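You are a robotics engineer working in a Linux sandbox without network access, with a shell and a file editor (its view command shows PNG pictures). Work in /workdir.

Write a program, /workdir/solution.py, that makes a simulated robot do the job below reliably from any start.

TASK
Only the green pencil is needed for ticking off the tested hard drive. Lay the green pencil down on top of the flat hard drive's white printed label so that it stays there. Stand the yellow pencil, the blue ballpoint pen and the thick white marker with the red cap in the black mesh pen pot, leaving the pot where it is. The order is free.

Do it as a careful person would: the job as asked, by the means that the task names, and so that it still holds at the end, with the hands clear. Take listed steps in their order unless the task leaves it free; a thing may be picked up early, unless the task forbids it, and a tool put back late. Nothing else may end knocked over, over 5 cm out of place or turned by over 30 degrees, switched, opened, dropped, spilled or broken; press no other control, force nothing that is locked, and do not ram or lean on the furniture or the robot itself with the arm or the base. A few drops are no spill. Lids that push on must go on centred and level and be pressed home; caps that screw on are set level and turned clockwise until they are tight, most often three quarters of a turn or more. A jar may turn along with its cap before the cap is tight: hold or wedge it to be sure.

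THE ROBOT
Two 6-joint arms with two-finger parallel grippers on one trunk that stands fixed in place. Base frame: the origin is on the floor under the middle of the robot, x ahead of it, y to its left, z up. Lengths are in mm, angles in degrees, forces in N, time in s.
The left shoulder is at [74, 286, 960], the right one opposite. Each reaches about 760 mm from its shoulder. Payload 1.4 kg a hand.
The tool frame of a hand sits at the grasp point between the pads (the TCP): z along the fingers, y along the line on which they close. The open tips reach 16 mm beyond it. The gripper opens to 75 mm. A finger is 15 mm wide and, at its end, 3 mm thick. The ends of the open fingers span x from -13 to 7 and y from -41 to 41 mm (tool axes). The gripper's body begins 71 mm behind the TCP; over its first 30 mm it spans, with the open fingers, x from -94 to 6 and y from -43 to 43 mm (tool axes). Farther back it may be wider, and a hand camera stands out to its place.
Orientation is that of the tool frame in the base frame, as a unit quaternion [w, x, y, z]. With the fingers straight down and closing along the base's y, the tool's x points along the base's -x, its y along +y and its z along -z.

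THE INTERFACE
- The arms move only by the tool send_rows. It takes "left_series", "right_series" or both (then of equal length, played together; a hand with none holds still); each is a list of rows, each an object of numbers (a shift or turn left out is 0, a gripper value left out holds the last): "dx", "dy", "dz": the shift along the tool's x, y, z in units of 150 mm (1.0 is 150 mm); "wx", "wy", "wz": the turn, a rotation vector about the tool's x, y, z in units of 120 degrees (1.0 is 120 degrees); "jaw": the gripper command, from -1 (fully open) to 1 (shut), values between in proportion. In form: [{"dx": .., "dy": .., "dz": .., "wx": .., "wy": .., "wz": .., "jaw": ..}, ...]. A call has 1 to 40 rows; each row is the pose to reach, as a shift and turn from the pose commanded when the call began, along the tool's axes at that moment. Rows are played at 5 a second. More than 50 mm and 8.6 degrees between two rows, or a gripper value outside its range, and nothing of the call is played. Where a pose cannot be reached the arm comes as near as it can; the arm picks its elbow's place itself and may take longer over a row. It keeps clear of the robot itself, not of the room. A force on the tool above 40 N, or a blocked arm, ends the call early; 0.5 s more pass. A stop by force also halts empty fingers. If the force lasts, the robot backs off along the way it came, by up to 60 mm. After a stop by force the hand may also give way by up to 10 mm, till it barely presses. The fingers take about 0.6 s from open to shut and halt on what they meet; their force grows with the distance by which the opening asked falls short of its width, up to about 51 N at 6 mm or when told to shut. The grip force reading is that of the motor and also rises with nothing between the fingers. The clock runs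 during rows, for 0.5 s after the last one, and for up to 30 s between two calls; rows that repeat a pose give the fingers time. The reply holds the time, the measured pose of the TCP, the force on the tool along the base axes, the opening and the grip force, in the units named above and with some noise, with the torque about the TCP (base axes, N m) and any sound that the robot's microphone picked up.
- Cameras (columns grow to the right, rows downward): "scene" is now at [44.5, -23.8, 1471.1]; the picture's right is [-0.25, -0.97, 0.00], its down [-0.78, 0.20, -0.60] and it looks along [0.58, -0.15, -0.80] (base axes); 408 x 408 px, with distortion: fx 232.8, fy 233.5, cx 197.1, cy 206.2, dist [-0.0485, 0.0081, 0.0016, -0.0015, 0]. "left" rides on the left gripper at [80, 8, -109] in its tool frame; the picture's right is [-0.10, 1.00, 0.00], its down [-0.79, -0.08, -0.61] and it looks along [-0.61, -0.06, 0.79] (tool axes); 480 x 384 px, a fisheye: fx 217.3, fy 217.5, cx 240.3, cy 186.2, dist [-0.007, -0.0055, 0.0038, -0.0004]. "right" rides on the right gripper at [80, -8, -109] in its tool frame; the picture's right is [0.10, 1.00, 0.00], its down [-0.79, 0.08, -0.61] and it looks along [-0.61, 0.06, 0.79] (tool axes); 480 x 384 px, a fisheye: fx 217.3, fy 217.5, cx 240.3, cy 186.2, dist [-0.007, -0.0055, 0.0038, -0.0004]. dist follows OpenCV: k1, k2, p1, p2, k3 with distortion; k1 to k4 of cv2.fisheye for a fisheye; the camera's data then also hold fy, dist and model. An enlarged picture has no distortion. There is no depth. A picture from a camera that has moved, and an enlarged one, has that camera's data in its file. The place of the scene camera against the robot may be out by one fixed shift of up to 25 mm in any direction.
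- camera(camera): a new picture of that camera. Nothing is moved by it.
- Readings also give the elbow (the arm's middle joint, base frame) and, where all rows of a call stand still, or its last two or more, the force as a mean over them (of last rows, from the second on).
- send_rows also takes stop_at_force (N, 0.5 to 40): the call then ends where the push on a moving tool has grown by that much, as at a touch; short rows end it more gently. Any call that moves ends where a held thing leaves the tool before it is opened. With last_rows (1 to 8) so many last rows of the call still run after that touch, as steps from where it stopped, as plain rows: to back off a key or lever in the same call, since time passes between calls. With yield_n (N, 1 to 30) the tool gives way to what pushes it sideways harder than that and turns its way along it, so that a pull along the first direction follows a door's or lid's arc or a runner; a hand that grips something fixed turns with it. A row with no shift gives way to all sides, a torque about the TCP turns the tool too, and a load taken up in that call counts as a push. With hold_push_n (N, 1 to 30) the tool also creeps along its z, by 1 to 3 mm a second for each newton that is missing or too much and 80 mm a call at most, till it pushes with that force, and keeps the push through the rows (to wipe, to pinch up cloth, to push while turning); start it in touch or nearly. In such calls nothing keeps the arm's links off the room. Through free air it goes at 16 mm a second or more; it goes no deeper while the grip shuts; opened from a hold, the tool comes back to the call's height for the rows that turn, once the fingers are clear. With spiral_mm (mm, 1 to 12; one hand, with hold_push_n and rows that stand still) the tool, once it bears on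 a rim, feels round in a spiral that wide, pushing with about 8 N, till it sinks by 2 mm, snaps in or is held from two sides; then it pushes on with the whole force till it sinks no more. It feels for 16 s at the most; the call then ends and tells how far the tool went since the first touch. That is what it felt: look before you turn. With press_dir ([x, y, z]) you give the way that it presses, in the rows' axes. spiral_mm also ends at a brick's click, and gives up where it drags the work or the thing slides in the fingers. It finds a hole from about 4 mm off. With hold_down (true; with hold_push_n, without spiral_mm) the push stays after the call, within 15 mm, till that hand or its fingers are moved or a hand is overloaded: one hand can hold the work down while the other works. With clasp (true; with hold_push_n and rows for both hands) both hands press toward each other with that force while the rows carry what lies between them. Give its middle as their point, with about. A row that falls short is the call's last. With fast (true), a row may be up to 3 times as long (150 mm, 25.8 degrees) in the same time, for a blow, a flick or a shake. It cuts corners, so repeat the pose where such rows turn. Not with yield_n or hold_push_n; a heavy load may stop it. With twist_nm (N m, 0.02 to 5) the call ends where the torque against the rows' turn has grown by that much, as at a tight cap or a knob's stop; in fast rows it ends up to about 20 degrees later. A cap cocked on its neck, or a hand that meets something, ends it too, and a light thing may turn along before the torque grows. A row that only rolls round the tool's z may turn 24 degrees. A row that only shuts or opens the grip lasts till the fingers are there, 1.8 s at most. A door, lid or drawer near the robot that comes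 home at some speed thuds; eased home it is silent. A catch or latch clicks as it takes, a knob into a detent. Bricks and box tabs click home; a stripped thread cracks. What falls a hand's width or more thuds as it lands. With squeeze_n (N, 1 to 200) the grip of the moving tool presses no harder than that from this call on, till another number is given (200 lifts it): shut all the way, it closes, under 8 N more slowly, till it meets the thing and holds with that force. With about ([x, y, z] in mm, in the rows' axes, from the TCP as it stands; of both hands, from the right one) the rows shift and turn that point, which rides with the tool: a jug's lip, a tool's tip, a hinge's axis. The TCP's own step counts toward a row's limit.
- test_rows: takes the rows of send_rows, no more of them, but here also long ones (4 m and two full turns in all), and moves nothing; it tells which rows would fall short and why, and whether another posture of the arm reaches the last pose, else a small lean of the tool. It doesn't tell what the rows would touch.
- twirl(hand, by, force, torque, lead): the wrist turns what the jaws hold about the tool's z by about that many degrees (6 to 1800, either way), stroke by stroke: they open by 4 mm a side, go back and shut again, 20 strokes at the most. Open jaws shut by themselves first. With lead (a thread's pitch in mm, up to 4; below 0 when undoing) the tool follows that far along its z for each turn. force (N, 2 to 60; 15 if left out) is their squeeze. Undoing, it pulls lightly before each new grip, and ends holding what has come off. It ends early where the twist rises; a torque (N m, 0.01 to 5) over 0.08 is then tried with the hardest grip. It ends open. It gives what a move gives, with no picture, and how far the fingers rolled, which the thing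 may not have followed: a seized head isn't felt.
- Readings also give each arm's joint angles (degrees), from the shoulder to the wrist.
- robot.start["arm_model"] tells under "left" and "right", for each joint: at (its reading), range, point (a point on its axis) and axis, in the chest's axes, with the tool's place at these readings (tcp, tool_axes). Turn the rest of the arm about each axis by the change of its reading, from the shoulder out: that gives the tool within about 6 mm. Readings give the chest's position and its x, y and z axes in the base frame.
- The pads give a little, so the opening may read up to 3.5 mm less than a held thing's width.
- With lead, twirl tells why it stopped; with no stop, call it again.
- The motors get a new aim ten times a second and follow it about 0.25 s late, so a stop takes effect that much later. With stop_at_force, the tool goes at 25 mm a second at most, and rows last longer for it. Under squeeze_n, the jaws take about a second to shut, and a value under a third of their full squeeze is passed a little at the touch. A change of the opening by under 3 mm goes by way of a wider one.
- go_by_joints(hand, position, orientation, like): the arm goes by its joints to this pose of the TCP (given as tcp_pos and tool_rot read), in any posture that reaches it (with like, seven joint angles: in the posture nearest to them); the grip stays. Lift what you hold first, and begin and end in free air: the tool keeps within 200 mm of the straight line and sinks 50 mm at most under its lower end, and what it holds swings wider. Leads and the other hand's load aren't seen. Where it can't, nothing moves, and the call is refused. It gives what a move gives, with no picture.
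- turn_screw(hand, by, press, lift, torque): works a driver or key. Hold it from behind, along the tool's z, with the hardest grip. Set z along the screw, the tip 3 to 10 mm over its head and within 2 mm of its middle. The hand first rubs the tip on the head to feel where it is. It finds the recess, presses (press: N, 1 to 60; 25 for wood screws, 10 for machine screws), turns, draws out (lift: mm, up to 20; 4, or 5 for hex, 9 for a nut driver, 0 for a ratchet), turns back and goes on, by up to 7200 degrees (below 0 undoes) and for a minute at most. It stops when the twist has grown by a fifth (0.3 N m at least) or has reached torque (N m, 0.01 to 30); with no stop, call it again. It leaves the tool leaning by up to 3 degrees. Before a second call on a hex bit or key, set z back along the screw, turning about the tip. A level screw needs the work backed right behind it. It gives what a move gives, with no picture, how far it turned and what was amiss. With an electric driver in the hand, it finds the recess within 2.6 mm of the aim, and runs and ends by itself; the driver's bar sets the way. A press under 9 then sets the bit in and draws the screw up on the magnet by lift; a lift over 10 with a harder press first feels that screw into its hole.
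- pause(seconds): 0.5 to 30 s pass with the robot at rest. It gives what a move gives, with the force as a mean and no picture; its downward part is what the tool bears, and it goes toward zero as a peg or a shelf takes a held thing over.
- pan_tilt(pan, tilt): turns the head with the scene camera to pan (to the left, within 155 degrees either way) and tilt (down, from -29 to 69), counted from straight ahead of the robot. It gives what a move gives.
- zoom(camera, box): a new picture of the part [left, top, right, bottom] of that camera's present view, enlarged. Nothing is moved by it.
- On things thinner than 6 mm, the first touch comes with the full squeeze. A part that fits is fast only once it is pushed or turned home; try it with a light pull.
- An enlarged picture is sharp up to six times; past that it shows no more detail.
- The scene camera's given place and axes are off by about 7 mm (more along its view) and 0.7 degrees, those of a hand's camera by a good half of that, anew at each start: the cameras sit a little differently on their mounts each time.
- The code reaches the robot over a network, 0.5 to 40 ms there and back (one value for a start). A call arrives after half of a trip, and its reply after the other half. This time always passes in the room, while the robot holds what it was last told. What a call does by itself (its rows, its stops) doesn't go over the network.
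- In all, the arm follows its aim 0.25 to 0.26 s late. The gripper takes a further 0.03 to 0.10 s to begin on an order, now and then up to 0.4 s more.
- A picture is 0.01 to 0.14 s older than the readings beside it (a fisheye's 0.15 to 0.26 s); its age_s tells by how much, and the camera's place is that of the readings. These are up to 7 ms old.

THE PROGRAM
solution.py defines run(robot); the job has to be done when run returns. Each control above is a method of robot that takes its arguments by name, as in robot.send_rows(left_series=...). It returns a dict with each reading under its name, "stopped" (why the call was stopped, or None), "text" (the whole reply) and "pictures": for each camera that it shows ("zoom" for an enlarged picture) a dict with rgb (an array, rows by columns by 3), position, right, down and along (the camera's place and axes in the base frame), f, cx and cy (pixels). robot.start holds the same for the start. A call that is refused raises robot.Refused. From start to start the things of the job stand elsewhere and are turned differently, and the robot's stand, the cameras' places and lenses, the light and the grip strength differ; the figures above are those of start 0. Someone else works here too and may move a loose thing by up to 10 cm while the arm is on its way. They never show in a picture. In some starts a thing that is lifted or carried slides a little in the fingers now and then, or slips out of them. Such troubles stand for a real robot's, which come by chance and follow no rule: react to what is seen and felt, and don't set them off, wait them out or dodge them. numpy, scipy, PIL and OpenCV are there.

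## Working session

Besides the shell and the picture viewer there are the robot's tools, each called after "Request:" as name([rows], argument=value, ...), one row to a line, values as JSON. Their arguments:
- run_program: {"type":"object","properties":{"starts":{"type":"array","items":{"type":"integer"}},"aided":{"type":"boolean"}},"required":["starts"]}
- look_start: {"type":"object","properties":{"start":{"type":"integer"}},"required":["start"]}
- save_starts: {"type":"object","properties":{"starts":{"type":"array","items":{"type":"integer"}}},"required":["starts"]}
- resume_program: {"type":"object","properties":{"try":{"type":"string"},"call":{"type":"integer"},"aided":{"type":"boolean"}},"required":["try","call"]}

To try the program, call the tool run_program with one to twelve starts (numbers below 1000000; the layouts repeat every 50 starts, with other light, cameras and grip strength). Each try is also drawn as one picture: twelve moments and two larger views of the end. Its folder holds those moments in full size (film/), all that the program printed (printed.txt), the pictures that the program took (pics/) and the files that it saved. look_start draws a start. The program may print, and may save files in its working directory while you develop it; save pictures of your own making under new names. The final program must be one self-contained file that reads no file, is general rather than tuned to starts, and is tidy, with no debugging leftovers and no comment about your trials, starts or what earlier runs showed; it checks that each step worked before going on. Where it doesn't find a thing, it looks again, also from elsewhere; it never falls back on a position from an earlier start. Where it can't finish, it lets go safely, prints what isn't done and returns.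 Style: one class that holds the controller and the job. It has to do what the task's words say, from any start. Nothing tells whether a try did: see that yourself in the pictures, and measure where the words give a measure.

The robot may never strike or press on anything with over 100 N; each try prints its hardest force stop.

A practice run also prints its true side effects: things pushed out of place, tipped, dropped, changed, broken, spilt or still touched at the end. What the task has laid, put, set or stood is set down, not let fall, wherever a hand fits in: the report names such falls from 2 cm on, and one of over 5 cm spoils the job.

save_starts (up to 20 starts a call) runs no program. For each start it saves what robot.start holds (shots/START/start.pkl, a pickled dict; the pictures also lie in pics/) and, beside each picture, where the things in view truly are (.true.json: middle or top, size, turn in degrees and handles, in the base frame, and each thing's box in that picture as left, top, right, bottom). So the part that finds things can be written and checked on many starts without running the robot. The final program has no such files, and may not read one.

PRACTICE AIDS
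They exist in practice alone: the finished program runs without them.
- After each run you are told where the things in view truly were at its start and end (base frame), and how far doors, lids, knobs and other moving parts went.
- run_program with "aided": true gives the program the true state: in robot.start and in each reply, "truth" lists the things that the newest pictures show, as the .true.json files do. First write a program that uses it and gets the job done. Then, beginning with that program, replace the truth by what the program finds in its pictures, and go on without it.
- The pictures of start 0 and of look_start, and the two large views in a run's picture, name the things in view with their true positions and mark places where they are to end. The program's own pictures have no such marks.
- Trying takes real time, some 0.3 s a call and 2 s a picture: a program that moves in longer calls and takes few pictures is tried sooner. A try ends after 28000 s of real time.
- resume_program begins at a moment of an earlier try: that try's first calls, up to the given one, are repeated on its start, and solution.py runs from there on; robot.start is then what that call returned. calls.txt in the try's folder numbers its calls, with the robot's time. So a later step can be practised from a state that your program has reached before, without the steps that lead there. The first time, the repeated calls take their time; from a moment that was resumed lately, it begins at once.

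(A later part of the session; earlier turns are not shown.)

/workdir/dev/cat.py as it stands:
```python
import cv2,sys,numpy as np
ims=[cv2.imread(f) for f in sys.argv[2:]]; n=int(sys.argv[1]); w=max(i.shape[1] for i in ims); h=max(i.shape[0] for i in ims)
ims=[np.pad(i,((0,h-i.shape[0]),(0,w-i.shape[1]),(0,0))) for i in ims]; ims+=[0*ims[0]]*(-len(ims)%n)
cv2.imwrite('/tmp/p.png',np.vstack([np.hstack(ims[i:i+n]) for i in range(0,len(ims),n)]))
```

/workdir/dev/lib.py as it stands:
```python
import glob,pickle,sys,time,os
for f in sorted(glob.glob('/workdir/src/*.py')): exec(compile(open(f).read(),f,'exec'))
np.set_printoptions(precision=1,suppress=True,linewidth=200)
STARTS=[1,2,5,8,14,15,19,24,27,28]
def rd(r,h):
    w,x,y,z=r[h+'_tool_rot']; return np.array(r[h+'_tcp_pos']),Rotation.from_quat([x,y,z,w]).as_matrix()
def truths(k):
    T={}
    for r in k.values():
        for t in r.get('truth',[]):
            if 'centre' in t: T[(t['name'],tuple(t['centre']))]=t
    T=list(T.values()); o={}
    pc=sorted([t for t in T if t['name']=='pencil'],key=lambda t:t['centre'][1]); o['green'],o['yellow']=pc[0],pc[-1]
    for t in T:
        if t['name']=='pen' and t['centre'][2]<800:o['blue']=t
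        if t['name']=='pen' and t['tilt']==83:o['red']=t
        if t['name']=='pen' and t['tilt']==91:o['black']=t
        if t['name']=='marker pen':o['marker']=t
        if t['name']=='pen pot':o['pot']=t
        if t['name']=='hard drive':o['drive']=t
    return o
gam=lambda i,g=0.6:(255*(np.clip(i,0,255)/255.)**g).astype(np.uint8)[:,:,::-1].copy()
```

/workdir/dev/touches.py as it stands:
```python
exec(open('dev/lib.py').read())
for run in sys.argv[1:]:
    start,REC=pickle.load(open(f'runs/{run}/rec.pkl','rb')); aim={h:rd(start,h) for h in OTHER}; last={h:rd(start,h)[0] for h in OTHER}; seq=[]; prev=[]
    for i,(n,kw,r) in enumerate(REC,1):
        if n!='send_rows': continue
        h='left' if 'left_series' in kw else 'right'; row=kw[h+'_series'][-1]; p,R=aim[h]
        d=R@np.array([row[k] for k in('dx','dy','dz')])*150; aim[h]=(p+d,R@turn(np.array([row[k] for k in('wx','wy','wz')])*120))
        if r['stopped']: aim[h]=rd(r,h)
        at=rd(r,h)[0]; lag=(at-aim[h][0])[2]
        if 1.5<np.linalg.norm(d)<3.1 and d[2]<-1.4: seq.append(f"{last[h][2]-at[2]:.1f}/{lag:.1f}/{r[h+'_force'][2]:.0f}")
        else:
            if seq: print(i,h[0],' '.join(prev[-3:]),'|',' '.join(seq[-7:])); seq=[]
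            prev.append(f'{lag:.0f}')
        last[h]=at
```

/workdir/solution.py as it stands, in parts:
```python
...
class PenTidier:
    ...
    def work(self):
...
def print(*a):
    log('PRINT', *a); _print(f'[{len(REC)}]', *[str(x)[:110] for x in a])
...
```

```bash
cd /workdir && python3 dev/touches.py 010_start8 010_start3 010_start1 010_start21; cat runs/010_start21/log.txt | cut -c1-230
```

```text
39 l 5 4 5 | 0.8/6.8/1 2.8/6.5/2 2.9/6.1/2 2.0/6.6/-0 2.6/6.5/2 0.5/8.5/2
63 l 9 7 7 | 2.8/6.8/1 3.0/6.3/1 2.2/6.6/2 2.2/6.9/2 1.9/7.5/1 0.2/9.8/2 0.1/12.1/4
93 l 5 8 8 | 3.2/7.7/1 2.1/8.1/2 2.3/8.3/2 0.1/10.7/3 0.2/13.0/4
119 l 2 -2 -0 | 2.2/0.1/2 2.1/0.5/2 2.3/0.7/2 1.8/1.4/3 0.3/3.6/5 -0.1/6.2/3 0.5/8.2/4
151 l 2 3 4 | 2.4/4.0/1 2.1/4.4/2 2.9/4.0/1 3.1/3.4/1 2.6/3.3/2 0.1/5.7/3 0.2/8.0/3
196 l -10 -6 -1 | 3.0/5.3/2 2.8/4.9/2 1.9/5.4/3 2.4/5.3/3 3.0/4.7/2 1.2/5.9/2 0.1/8.2/3
228 r 7 6 7 | 3.1/6.0/0 2.3/6.2/1 3.5/5.2/2 0.9/6.8/2 3.1/6.2/2 0.2/8.5/3 0.2/10.8/4
244 r 4 10 7 | 1.9/7.2/0 0.5/9.2/1 4.7/7.0/1 1.9/7.6/2 0.2/9.9/4 0.2/12.2/4 0.2/14.5/5
41 r -1 -0 9 | 2.3/7.7/2 2.0/8.2/2 4.6/6.1/0 0.1/8.5/2 3.6/7.4/3 0.2/9.7/2 0.0/12.2/3
55 r 1 4 5 | 2.4/4.6/1 2.8/4.3/2 1.5/5.3/1 3.3/4.5/2 1.1/5.9/2 0.4/8.0/3
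84 r 2 4 7 | 3.4/6.3/2 2.2/6.6/3 3.5/5.6/1 1.4/6.7/1 2.2/7.0/1 0.7/8.8/5 0.2/11.1/4
107 r 8 7 9 | 2.9/6.2/1 2.0/6.7/2 -0.3/9.4/3 3.9/8.0/2 0.8/9.7/3 0.1/12.1/4 0.1/14.5/4
138 l 9 8 7 | 2.3/7.6/1 2.9/7.2/0 1.4/8.3/1 2.5/8.3/2 0.1/10.7/3 0.2/13.0/4
163 l 5 3 -1 | 3.0/-1.1/2 2.0/-0.6/1 2.1/-0.2/2 -0.1/2.4/2 0.2/4.7/3 0.4/6.8/4 0.0/9.3/4
193 l 2 5 5 | 2.4/5.0/2 2.3/5.2/0 3.2/4.5/2 1.4/5.6/3 0.2/7.9/5
217 l 10 9 9 | 2.9/7.6/1 1.9/8.1/3 1.8/8.8/2 3.6/7.7/2 1.7/8.5/2 0.1/10.9/2 0.1/13.2/2
41 r -7 -6 -6 | 0.5/-0.7/1 3.1/-1.3/0 0.6/0.6/1 0.2/2.9/2 0.1/5.3/1 0.4/7.4/3 0.0/9.9/6
70 r 5 6 5 | 0.4/4.3/2 3.5/3.2/2 1.0/4.7/1 1.8/5.4/2 0.2/7.7/3 0.2/10.0/4 0.3/12.2/3
100 l -0 5 7 | 2.0/7.8/1 3.8/6.5/2 2.6/6.4/2 0.1/8.8/3 0.3/11.0/3
110 l 5 4 8 | 0.4/10.4/3 0.2/12.7/4
135 l 6 6 7 | 3.2/6.0/2 1.1/7.4/3 0.1/9.8/4
157 l 3 6 9 | 0.9/10.5/3 1.6/11.4/3 2.9/11.0/4 2.8/10.7/4 0.8/12.4/3
183 l 7 7 8 | 3.1/7.1/1 1.5/8.1/2 2.1/8.5/1 0.2/10.8/3
217 l 5 4 2 | 2.6/2.0/2 2.0/2.5/2 4.2/0.8/2 0.1/3.2/3 0.2/5.5/4 0.2/7.8/0 0.5/9.8/3
247 l 3 3 7 | 2.5/6.5/1 2.8/6.2/2 2.4/6.3/1 1.9/6.9/2 0.2/9.2/4
274 l 9 10 9 | 1.7/9.7/2 3.2/9.0/1 3.6/7.9/2 3.0/7.3/2 0.1/9.7/2 0.3/11.9/2 0.5/13.9/4
38 r 7 7 6 | 2.0/6.9/2 2.8/6.6/2 2.4/6.7/1 1.2/8.0/2 0.0/10.5/3
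66 r -1 1 7 | 2.7/6.4/2 2.8/6.1/2 2.4/6.2/1 2.4/6.3/1 1.3/7.5/2 2.1/7.9/2 1.0/9.4/3
93 r 6 6 6 | 2.1/6.3/2 3.0/5.8/2 2.3/6.0/1 1.5/7.0/3 0.1/9.4/3
117 r 9 9 9 | 2.3/8.5/2 2.9/8.1/2 2.8/7.8/2 1.4/8.9/1 3.0/8.4/2 0.2/10.6/2 0.1/13.0/4
147 l 5 4 4 | 0.6/5.8/2 2.9/5.4/2 2.2/5.7/3 2.0/6.2/3 0.2/8.5/4
175 l 6 7 7 | 0.0/6.5/1 3.3/5.7/2 3.4/4.8/1 1.8/5.5/3 1.1/6.9/2 0.5/8.9/3 0.6/10.8/4
206 l 1 3 3 | 2.2/3.3/1 2.3/3.5/2 3.0/3.0/2 0.4/5.1/4 0.2/7.4/6 0.3/9.6/8
240 l 8 8 8 | 1.4/8.1/2 3.5/7.0/2 2.8/6.7/2 1.6/7.6/2 2.7/7.4/2 1.2/8.7/2 0.4/10.7/2
271 r 4 4 4 | 3.1/3.7/2 2.7/3.5/2 2.9/3.1/1 0.7/4.9/3 0.1/7.3/4 0.1/9.7/8
285 r 7 7 7 | 3.7/6.1/1 1.3/7.3/1 2.4/7.4/1 1.5/8.4/3 0.1/10.8/3
[15] mount left [-1.4 -2.7  3.5]
[16] mount right [-1.4 -4.  -3.2]
[16]   pot [589.3  31.7] 0.75
[16] survey lift -7 pot [589.3  31.7 760. ] label 0.27 {'blue': 0.82, 'marker': 0.94, 'yellow': 0.87, 'green': 0.73} 7s
[18] look left [  3.1   2.5 -11.1   4.1   6.5   1.8] d [0. 0. 0. 0. 0. 0.]
[20] look right [ 8.  -3.8  7.5 -0.4 -3.8  1.3] d [0. 0. 0. 0. 0. 0.]
[23]   pot [589.7  30.5] 0.67
[23] standing red 0.93 9deg err [-1.6  1.4 -0.9] tt83; black 0.36 7deg err [ 0.1  0.  -0.5] tt91  
[25] PLAN blue right 1 pitch 0.0  4s
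[28] look right [ 8.6 -2.4  1.1 -0.1 -3.8  2.1] d [ 0.6  1.3 -6.4  0.3  0.   0.7]
[28]   seen blue 0.83 [ 1.1 -1.   0. ] 1.0
[37] touch [ 0.4  0.5 -0.1] [-0.1  0.2 -0.2] F [-0.6, 0.0, 3.4] lag 10.5
[38] grip 11.2 24.8
[39]   insertion cost 0.1 gap 15 az 80 tilt 90 rise 155
[43] look left [  5.8  -7.  -10.9   1.7   7.7   1.1] d [ 2.7 -9.5  0.2 -2.4  1.2 -0.7]
[45]   pot [589.5  29. ] 0.61
[45] held blue 0.57 [-6.3  7.3 -0.5  2.2  3.7] err [-4.  -0.1  1.3] tt91
[45]   insertion cost 4.2 gap 9 az 80 tilt 92 rise 155
[49] PRINT Trying again: something is in the way of the right hand
[55] look right [11.4 -4.9  1.8 -0.9 -3.6  2. ] d [ 2.9 -2.5  0.7 -0.8  0.3 -0.1]
[65] touch [ 3.1 -0.7  0.1] [-0.1 -1.1  0.1] F [-0.4, 1.0, 2.9] lag 9.4
[80]   pot [589.4  31.5] 0.75
[80] survey lift -7 pot [589.7  30.5 760. ] label 0.27 {'blue': 0.87, 'marker': 0.94, 'yellow': 0.85, 'green': 0.64} 5s
[80] PLAN blue right 1 pitch 0.0  4s
[83] look right [11.4 -7.4  1.7 -0.8 -3.6  1.7] d [-0.  -2.5 -0.2  0.1  0.  -0.3]
[83]   seen blue 0.83 [2.7 0.8 0. ] 1.1
[92] touch [ 1.8  0.5 -0.1] [-0.1 -0.2 -0. ] F [-0.9, 0.0, 2.9] lag 9.4
[93] grip 11.2 22.9
[94]   insertion cost 0.1 gap 12 az 86 tilt 90 rise 155
[98] look left [  4.8  -6.2 -11.1   1.5   7.6   1.3] d [-0.9  0.8 -0.2 -0.2 -0.1  0.2]
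[100]   pot [590.   28.8] 0.62
[100] held blue 0.55 [-1.7  5.3  4.4 -2.   2.4] err [ 1.5  0.3 -2.7] tt88
[100]   insertion cost 1.4 gap 15 az 80 tilt 88 rise 155
[116] touch [ 0.6  0.2 -3.4] [ 0.3 -0.8 -0. ] F [-2.9, -1.4, 3.5] lag 13.3
[121]   pot [590.1  28.5] 0.59
[121] standing black 0.36 7deg err [-1.9  1.  -0.5] tt92; blue 0.68 33deg err [0.1 2.3 0.3] tt83; red 0.78 35deg err [-0.2 -2.9 -0.6] tt118  
[134]   pot [589.4  31.6] 0.69
[134] survey lift -7 pot [589.7  30.5 760. ] label 0.27 {'marker': 0.94, 'yellow': 0.85, 'green': 0.72} 4s
[134] PLAN marker left 1 pitch 10.0  3s
[137] look left [ 6.4 -7.3 -6.8  2.1  6.7  1.4] d [ 1.6 -1.1  4.3  0.6 -0.9  0. ]
[137]   seen marker 0.89 [1.4 0.6 0. ] -0.5
[146] touch [ 2.2 -0.6  0.6] [-0.1 -0.4 -0. ] F [-0.1, -0.1, 3.8] lag 8.5
[147] grip 16.2 22.2
[148]   insertion cost 4.3 gap 6 az -88 tilt 81 rise 154
[153] look right [ 8.  -9.1  3.7 -1.5 -4.3  1.3] d [-3.4 -1.8  2.  -0.7 -0.7 -0.4]
[155]   pot [589.9  33.8] 0.59
[155] held marker 0.60 [15.4 15.3  1.7  0.4 -1.7] err [-4.5 -1.1  2.2] tt90
[155]   insertion cost 2.7 gap 11 az -88 tilt 81 rise 154
[159]   pot [590.   33.4] 0.59
[159] held marker 0.68 [ 2.   0.9  0.4  0.3 -0.1] err [-4.1 -0.8  1.9] tt91
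[159]   insertion cost 1.3 gap 12 az -88 tilt 82 rise 154
[174] touch [ 1.8 -0.1 -1.5] [-0.2 -0.4 -0.2] F [-2.5, 0.7, 4.3] lag 10.7
[179]   pot [590.4  35.4] 0.55
[179] standing black 0.36 7deg ; marker 0.56 4deg ; blue 0.52 33deg ; red 0.69 33deg   
[192]   pot [589.   33.5] 0.68
[192] survey lift -7 pot [589.7  30.5 760. ] label 0.27 {'yellow': 0.85, 'green': 0.72} 3s
[192] PLAN yellow left 1 pitch 0.0  2s
[195] look left [ 7.1 -0.4 -8.5  3.5  5.6  1.2] d [ 0.8  6.9 -1.7  1.4 -1.1 -0.2]
[195]   seen yellow 0.74 [1.2 1.6 0. ] 0.2
[205] touch [ 1.  -1.2  0.1] [-0.5  0.  -0.2] F [-1.4, 0.5, 8.5] lag 9.6
[206] grip 6.6 44.8
[207]   insertion cost 0.0 gap 14 az -82 tilt 84 rise 155
[212] look right [ 8.3 -9.6  4.  -1.5 -4.1  1.2] d [ 0.3 -0.4  0.4  0.   0.1 -0.1]
[214]   pot [590.5  34.9] 0.55
[214] held yellow 0.39 [ 8.5  5.3  8.7  0.2 -2.1] err [-14.6   3.6  11.5] tt84
[214]   insertion cost 1.7 gap 20 az -82 tilt 84 rise 155
[218]   pot [590.3  34.9] 0.56
[218] held yellow 0.67 [12.6 13.7  7.5 -0.2  0.6] err [ 0.7  3.1 -1.5] tt85
[218]   insertion cost 1.3 gap 23 az -82 tilt 84 rise 155
[222]   pot [590.5  34.8] 0.57
[222] held yellow 0.75 [ 0.6  1.3  0.1 -1.3 -0.7] err [ 0.8  1.7 -2.8] tt85
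[222]   insertion cost 0.6 gap 22 az -82 tilt 82 rise 155
[239] touch [ 0.7  1.1 -7. ] [-0.3  0.  -0.2] F [-1.1, 0.4, 2.0] lag 10.8
[244]   pot [590.3  35.3] 0.52
[244] standing black 0.36 7deg ; yellow 0.55 10deg ; marker 0.56 3deg ; blue 0.50 33deg ; red 0.69 32deg   
[257]   pot [589.2  33.6] 0.65
[257] survey lift -7 pot [589.7  30.5 760. ] label 0.27 {'green': 0.72} 3s
[257] PLAN green right 1 pitch 0.0  1s
[260] look right [11.  -2.8  3.3  0.2 -3.6  2. ] d [ 2.7  6.8 -0.8  1.7  0.5  0.8]
[260]   seen green 0.90 [0.1 2.3 0. ] -0.1
[270] touch [1.4 0.8 0.2] [-0.1  0.1 -0.1] F [-1.4, 0.7, 7.6] lag 9.7
[271] grip 6.3 23.6
[276] look right [ 9.2 -1.7  2.1 -0.8 -3.7  2.3] d [-1.8  1.1 -1.2 -1.  -0.1  0.3]
[276]   seen label 0.30 [ 0.  -0.3  0. ]
[284] touch [ 0.7 -0.1  0.1] [ 0.2 -0.  -0.3] F [-0.2, 0.9, 3.2] lag 10.8
[299]   pot [589.2  33.5] 0.65
[299] survey lift -7 pot [589.7  30.5 760. ] label 0.26 {'green': 0.87} 3s
[299] PRINT Done.
```

```bash
cd /workdir && for r in 1 3 8; do echo == $r; grep -E "held|standing|PRINT|insertion|touch" runs/010_start$r/log.txt | cut -c1-210; done; python3 dev/cat.py 2 $(for r in 1 3 8 21; do ls runs/010_start$r/dbg_*held.jpg | head -2; done)
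```

```text
== 1
[23] standing red 0.75 6deg err [-0.6  2.2 -0.4] tt83; black 0.20 5deg err [ 7.9  1.8 -0.3] tt91  
[40] touch [0.2 1.1 5.3] [ 0.6 -1.  -0.1] F [5.8, 4.2, 5.7] lag 9.9
[42]   insertion cost 4.2 gap 4 az 44 tilt 94 rise 155
[48] held blue 0.67 [-17.4   2.1 -19.    0.4  -0.3] err [-1.6  2.9 -1.1] tt83
[48]   insertion cost 4.2 gap 6 az 44 tilt 94 rise 155
[52] held blue 0.69 [ 0.   1.  -0.5  0.6  1. ] err [-2.   2.1 -0.9] tt83
[52]   insertion cost 3.0 gap 6 az 44 tilt 95 rise 155
[69] touch [-1.4 -1.3 -3.5] [ 0.4 -0.9  0.4] F [-2.6, -0.8, 2.7] lag 12.2
[74] standing black 0.20 5deg err [ 7.9  1.8 -0.3] tt91; blue 0.72 12deg err [-2.4  3.  -0.7] tt78; red 0.78 8deg err [-1.6  2.   0.3] tt83  
[99] touch [ 1.1 -0.8  2.5] [-0.1 -0.6  0.2] F [-0.6, -0.5, 3.0] lag 11.0
[109] touch [ 1.7  1.2 13.1] [ 0.5 -0.5  0.4] F [-1.3, -0.5, 4.4] lag 12.7
[134] touch [-0.5  0.1  5.3] [-0.1 -0.1 -0.1] F [-1.4, 0.6, 4.0] lag 9.8
[136]   insertion cost 0.4 gap 10 az -28 tilt 90 rise 154
[142] held marker 0.25 [13.8  8.5 13.5 -0.8 -1.9] err [-1.   5.4  5.2] tt92
[142] PRINT Trying again: the white marker does not show in the hand
[156] touch [2.6 1.9 3.1] [ 1.  -0.7  0.3] F [-0.5, 0.2, 3.4] lag 12.4
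[182] touch [0.1 0.  3. ] [-0.1 -0.1 -0. ] F [-1.0, 0.9, 3.3] lag 10.8
[184]   insertion cost 0.3 gap 10 az -28 tilt 90 rise 154
[190] held marker 0.26 [20.2  4.7  5.8 -4.3  1. ] err [-4.9  6.5 -3. ] tt92
[190]   insertion cost 2.2 gap 13 az -28 tilt 86 rise 154
[194] held marker 0.37 [-5.4  2.4 10.2  4.4 -0.1] err [-1.3  3.6  3.1] tt88
[194]   insertion cost 1.9 gap 12 az -28 tilt 91 rise 154
[198] held marker 0.34 [-2.4 -9.3  7.3  1.4 -2.2] err [-1.4 -9.6  4.9] tt93
[198]   insertion cost 1.5 gap 11 az -28 tilt 92 rise 154
[202] held marker 0.35 [-0.8 -3.5 -0.5 -0.2 -0.2] err [-2.2 -9.7  4.2] tt94
[202]   insertion cost 1.1 gap 11 az -28 tilt 92 rise 154
[216] touch [-0.4  0.8  3.4] [-0.7 -0.8  0.2] F [-3.8, 2.3, 3.2] lag 9.9
[221] standing black 0.20 5deg err [ 7.9  1.8 -0.3] tt91; marker 0.65 11deg err [-2.4  1.2 -0.8] tt103; blue 0.64 12deg err [-3.6  3.  -0.6] tt78; red 0.67 9deg err [-1.9  1.8  0.1] tt83  
[246] touch [ 2.8 -1.3  2.7] [-0.2 -0.6 -0.1] F [0.2, 0.0, 3.7] lag 9.2
[248]   insertion cost 0.8 gap 15 az 20 tilt 95 rise 155
[254] held yellow 0.52 [ -8.4  -8.8 -16.   -1.5  -2.5] err [-2.1  0.   2.1] tt97
[254]   insertion cost 2.2 gap 19 az 20 tilt 93 rise 155
[258] held yellow 0.66 [-1.5 -2.9 -0.5  0.2 -1.3] err [-0.5 -0.9  1.3] tt95
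[258]   insertion cost 1.3 gap 20 az 20 tilt 93 rise 155
[273] touch [ 0.2  1.  -0.8] [-0.6 -0.5  0.2] F [-1.7, 2.2, 3.7] lag 14.1
[278] standing black 0.20 5deg err [ 7.9  1.8 -0.3] tt91; yellow 0.66 13deg err [-1.3  2.3 -0.4] tt103; marker 0.56 10deg err [-3.7  1.4 -0.6] tt104; blue 0.64 13deg err [-3.4  2.7 -0.7] tt78; red 0.48 12deg er
[291] PRINT Trying again: no way to reach the green pencil
[305] PRINT Trying again: no way to reach the green pencil
[319] PRINT Trying again: no way to reach the green pencil
[333] PRINT Trying again: no way to reach the green pencil
[347] PRINT Not done: green pencil
== 3
[23] standing red 0.89 8deg err [-2.6  2.3 -0.6] tt83; black 0.30 7deg err [-1.2  0.2 -0.5] tt91  
[40] touch [1.6 0.5 1.3] [ 0.2 -0.9  0. ] F [-2.4, -1.0, 3.4] lag 12.2
[54] touch [ 1.9 -1.6 -1.6] [-0.3 -0.2  0.3] F [-6.6, 1.9, 3.4] lag 8.0
[83] touch [ 1.   0.8 -1.2] [-0.1 -0.3 -0.2] F [3.6, 0.0, 3.5] lag 11.1
[85]   insertion cost 8.4 gap 6 az -10 tilt 93 rise 155
[91] held blue 0.25 [-2.6 -0.3  2.  -0.9 -0.7] err [-6.6  8.2  3.7] tt89
[91]   insertion cost 9.1 gap 6 az -10 tilt 92 rise 155
[106] touch [-0.7  0.5  2.3] [ 0.7 -0.6 -0.3] F [-3.3, -4.2, 3.9] lag 14.7
[111] standing black 0.30 7deg err [-1.2  0.2 -0.5] tt91; blue 0.68 12deg err [-3.3  0.   0.4] tt86; red 0.90 8deg err [-2.7  1.6 -0.7] tt83  
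[137] touch [ 0.7 -0.3 -1. ] [-0.2 -0.  -0. ] F [-0.9, -0.7, 4.2] lag 13.0
[139]   insertion cost 0.0 gap 11 az -46 tilt 91 rise 154
[145] held marker 0.68 [-8.  -2.5  0.5  2.1  2.1] err [-1.3 -2.1 -2.5] tt90
[145]   insertion cost 0.7 gap 11 az -46 tilt 93 rise 154
[162] touch [-0.1 -0.  -3.5] [-0.2 -1.1  0.1] F [-4.4, 0.7, 4.4] lag 9.3
[167] standing black 0.30 7deg err [-1.2  1.2 -0.5] tt91; marker 0.74 2deg err [-2.6  0.6  0.5] tt90; blue 0.77 14deg err [-3.6 -1.4 -0.2] tt86; red 0.89 5deg err [-3.9 -0.1  0.7] tt83  
[192] touch [ 0.5 -0.7 -0.4] [-0.1 -0.2  0.1] F [0.9, 0.5, 4.6] lag 7.9
[194]   insertion cost 4.3 gap 7 az 8 tilt 73 rise 155
[200] held yellow 0.56 [12.3 -3.1 -0.  -0.   0. ] err [-1.4 -2.1 -2.3] tt85
[200]   insertion cost 2.1 gap 15 az 8 tilt 73 rise 155
[216] touch [ 0.5 -0.1 -2.8] [-0.1 -0.3  0.2] F [-0.1, 0.5, 2.4] lag 13.5
[221] standing black 0.30 7deg err [-1.2  1.2 -0.5] tt91; yellow 0.46 7deg err [-2.1 -0.5 -0.6] tt83; marker 0.59 5deg err [-3.3  0.6  0.3] tt90; blue 0.80 15deg err [-2.8 -0.3 -0.3] tt86; red 0.80 7deg err [-2
[234] PRINT Trying again: no way to reach the green pencil
[248] PRINT Trying again: no way to reach the green pencil
[262] PRINT Trying again: no way to reach the green pencil
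[276] PRINT Trying again: no way to reach the green pencil
[290] PRINT Not done: green pencil
== 8
[23] standing red 0.96 6deg err [-1.5 -1.5 -0.3] tt83; black 0.31 7deg err [-0.7 -0.5 -0.5] tt91  
[38] touch [ 1.3 -2.7 -1.7] [-0.6 -0.2  0.2] F [1.4, -1.8, 2.1] lag 8.5
[40]   insertion cost 6.1 gap 5 az -83 tilt 83 rise 155
[46] held blue 0.78 [-1.4 -4.3  7.6  0.6 -4.5] err [ 0.1 -0.2 -0.7] tt93
[46]   insertion cost 8.0 gap 5 az -83 tilt 83 rise 155
[62] touch [ 0.7 -0.8 -2.5] [-0.2 -0.2 -0.2] F [-0.7, 0.9, 3.9] lag 12.5
[67] standing black 0.31 7deg err [-0.7  0.5 -0.5] tt91; blue 0.75 8deg err [-1.7 -0.   0.3] tt99; red 0.94 7deg err [ 0.9 -0.8 -0.5] tt83  
[92] touch [-0.5 -0.2  1.7] [-0.2  0.3 -0.1] F [-3.3, -0.1, 4.1] lag 13.0
[94]   insertion cost 0.9 gap 13 az 32 tilt 91 rise 154
[100] held marker 0.26 [ 3.2 -7.1  4.9  1.7  0. ] err [ 2.6 -6.8 -1.8] tt93
[100]   insertion cost 5.9 gap 10 az 26 tilt 93 rise 154
[118] touch [ 0.7 -1.7 -2.4] [-1.  -1.1  0.4] F [-2.4, 2.3, 3.8] lag 8.2
[123] standing black 0.31 7deg err [ 0.3  0.5 -0.5] tt91; marker 0.77 0deg err [ 0.2 -4.5  0.5] tt90; blue 0.76 10deg err [-0.2 -2.2 -0.1] tt99; red 0.94 8deg err [ 1.2 -1.4  0.4] tt83  
[150] touch [-0.6 -0.2 -3.7] [0.1 0.2 0.2] F [-0.9, 0.9, 3.0] lag 8.0
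[152]   insertion cost 0.2 gap 12 az -30 tilt 63 rise 162
[158] held yellow 0.76 [ 8.4 -5.2 -3.7  0.4 -0.6] err [ 0.9 -0.4 -5. ] tt70
[158]   insertion cost 2.2 gap 17 az -30 tilt 63 rise 162
[162] held yellow 0.70 [ 0.4 -1.7 -0.2 -0.1  0.1] err [ 0.2 -1.3 -4.7] tt71
[162]   insertion cost 2.0 gap 17 az -30 tilt 63 rise 162
[166] held yellow 0.70 [ 1.4  1.4 -0.3  0.  -0.1] err [ 0.2 -0.9 -6.9] tt70
[166]   insertion cost 2.5 gap 18 az -31 tilt 64 rise 162
[170] held yellow 0.71 [-2.   1.5  0.6  0.3 -0.2] err [ 0.8 -1.5 -4.4] tt71
[170]   insertion cost 1.4 gap 16 az -31 tilt 64 rise 162
[174] held yellow 0.75 [-0.8  0.4 -0.3  0.   0. ] err [ 0.8 -0.8 -4.4] tt72
[174]   insertion cost 1.1 gap 15 az -31 tilt 64 rise 162
[195] touch [-3.4  0.4 -4.8] [-0.4 -1.5 -0.1] F [1.2, -0.1, 2.7] lag 8.9
[200] standing black 0.31 7deg err [ 0.3  0.5 -0.5] tt91; yellow 0.63 36deg err [ 0.5 -1.5 -1.4] tt59; marker 0.77 2deg err [ 3.4 -4.   0.4] tt90; blue 0.71 13deg err [-1.2 -2.7 -0.9] tt99; red 0.92 7deg err [ 
[227] touch [ 1.6 -0.2 -3.6] [ 0.1  0.1 -0.3] F [-1.2, 0.2, 4.4] lag 10.8
[243] touch [-0.1 -0.7 -3.8] [ 0.   0.1 -0.2] F [5.1, 0.4, 5.4] lag 14.5
[258] PRINT Done.
```

View /tmp/p.png

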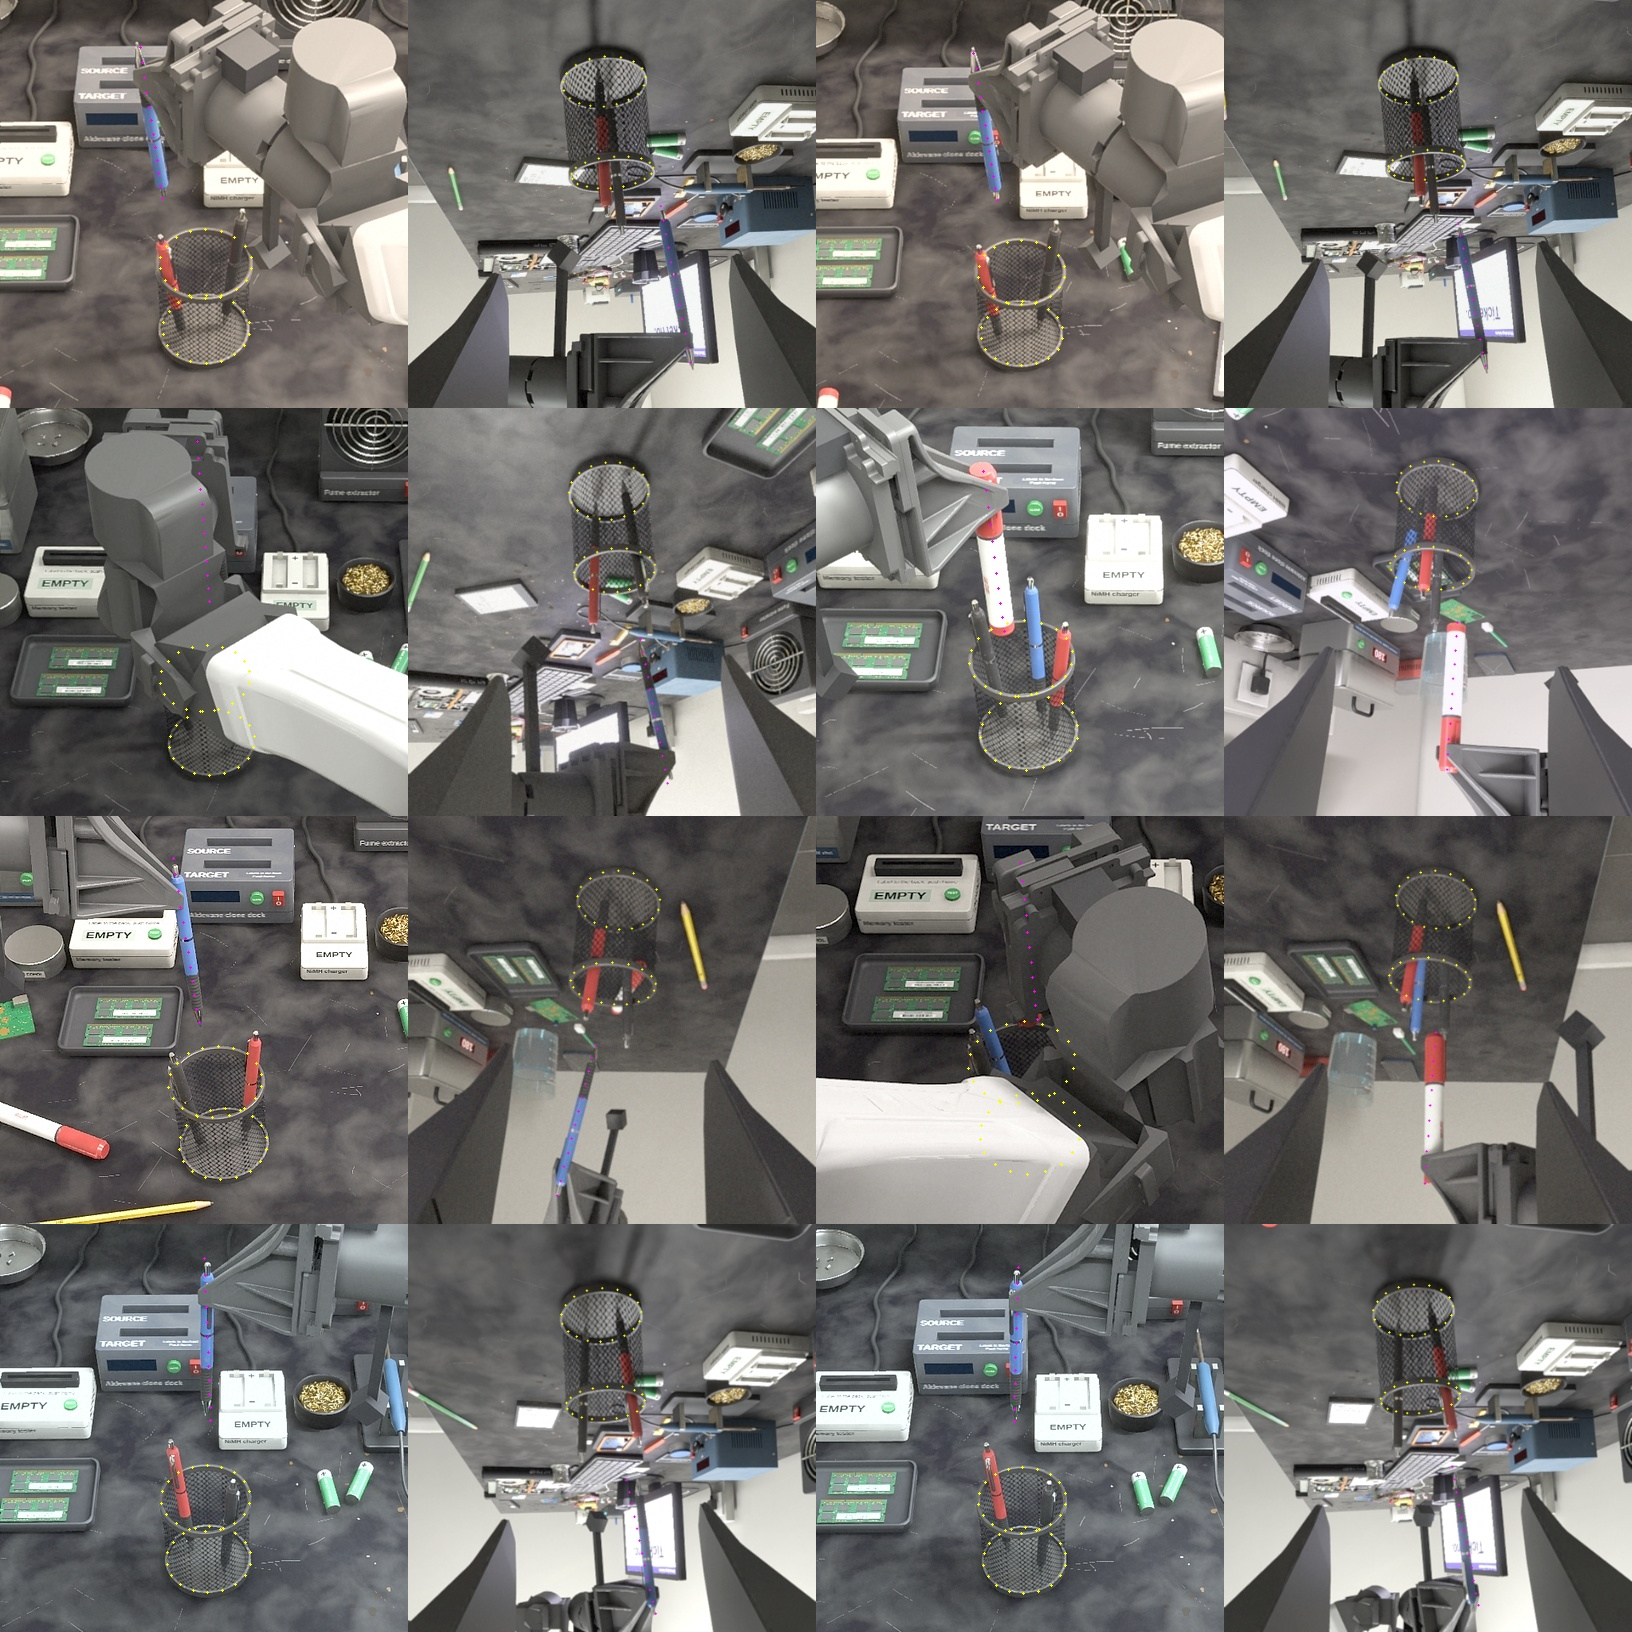

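```bash
cd /workdir && cat > dev/mk_heldset.py <<'EOF'
import pickle,sys,os,numpy as np
out=[]
for run in sys.argv[1:]:
    g={}; src=open(f'/workdir/runs/{run}/solution.py').read().split('# ---- development hooks')[0]; exec(compile(src,'sol','exec'),g)
    start,REC=pickle.load(open(f'/workdir/runs/{run}/rec.pkl','rb'))
    class Stop(BaseException): pass
    class R:
        Refused=KeyError; i=0
        def __getattr__(s,name):
            def f(**kw):
                if s.i>=len(REC) or REC[s.i][0]!=name: raise Stop()
                s.i+=1; return REC[s.i-1][2]
            return f
    r=R(); r.start=start; j=g['PenTidier'](r); f0=g['find_held_pen']
    def f(views,kind,pen,grip,axes):
        res=f0(views,kind,pen,grip,axes)
        truth=[t for k in range(r.i-4,r.i) for t in REC[k][2].get('truth',[])]
        out.append(dict(run=run,i=r.i,views=[{k:v for k,v in w.items() if k!='colours'} for w in views],kind=kind,pen=dict(pen),grip=grip,axes=axes,pot=j.pot,truth=truth,res=res)); return res
    g['find_held_pen']=f; g['print']=lambda *a:None
    try: j.work()
    except Stop: pass
    print(run,r.i,len(REC),len(out))
pickle.dump(out,open('/workdir/dev/heldset.pkl','wb'))
EOF
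time python3 dev/mk_heldset.py 010_start1 010_start3 010_start8 010_start21; cat dev/lib.py
```

```text
010_start1 347 347 9
010_start3 290 290 12
010_start8 258 258 19
010_start21 299 299 26
import glob,pickle,sys,time,os
for f in sorted(glob.glob('/workdir/src/*.py')): exec(compile(open(f).read(),f,'exec'))
np.set_printoptions(precision=1,suppress=True,linewidth=200)
STARTS=[1,2,5,8,14,15,19,24,27,28]
def rd(r,h):
    w,x,y,z=r[h+'_tool_rot']; return np.array(r[h+'_tcp_pos']),Rotation.from_quat([x,y,z,w]).as_matrix()
def truths(k):
    T={}
    for r in k.values():
        for t in r.get('truth',[]):
            if 'centre' in t: T[(t['name'],tuple(t['centre']))]=t
    T=list(T.values()); o={}
    pc=sorted([t for t in T if t['name']=='pencil'],key=lambda t:t['centre'][1]); o['green'],o['yellow']=pc[0],pc[-1]
    for t in T:
        if t['name']=='pen' and t['centre'][2]<800:o['blue']=t
        if t['name']=='pen' and t['tilt']==83:o['red']=t
        if t['name']=='pen' and t['tilt']==91:o['black']=t
        if t['name']=='marker pen':o['marker']=t
        if t['name']=='pen pot':o['pot']=t
        if t['name']=='hard drive':o['drive']=t
    return o
gam=lambda i,g=0.6:(255*(np.clip(i,0,255)/255.)**g).astype(np.uint8)[:,:,::-1].copy()
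real	5m13.799s
user	5m7.775s
sys	0m9.045s
```

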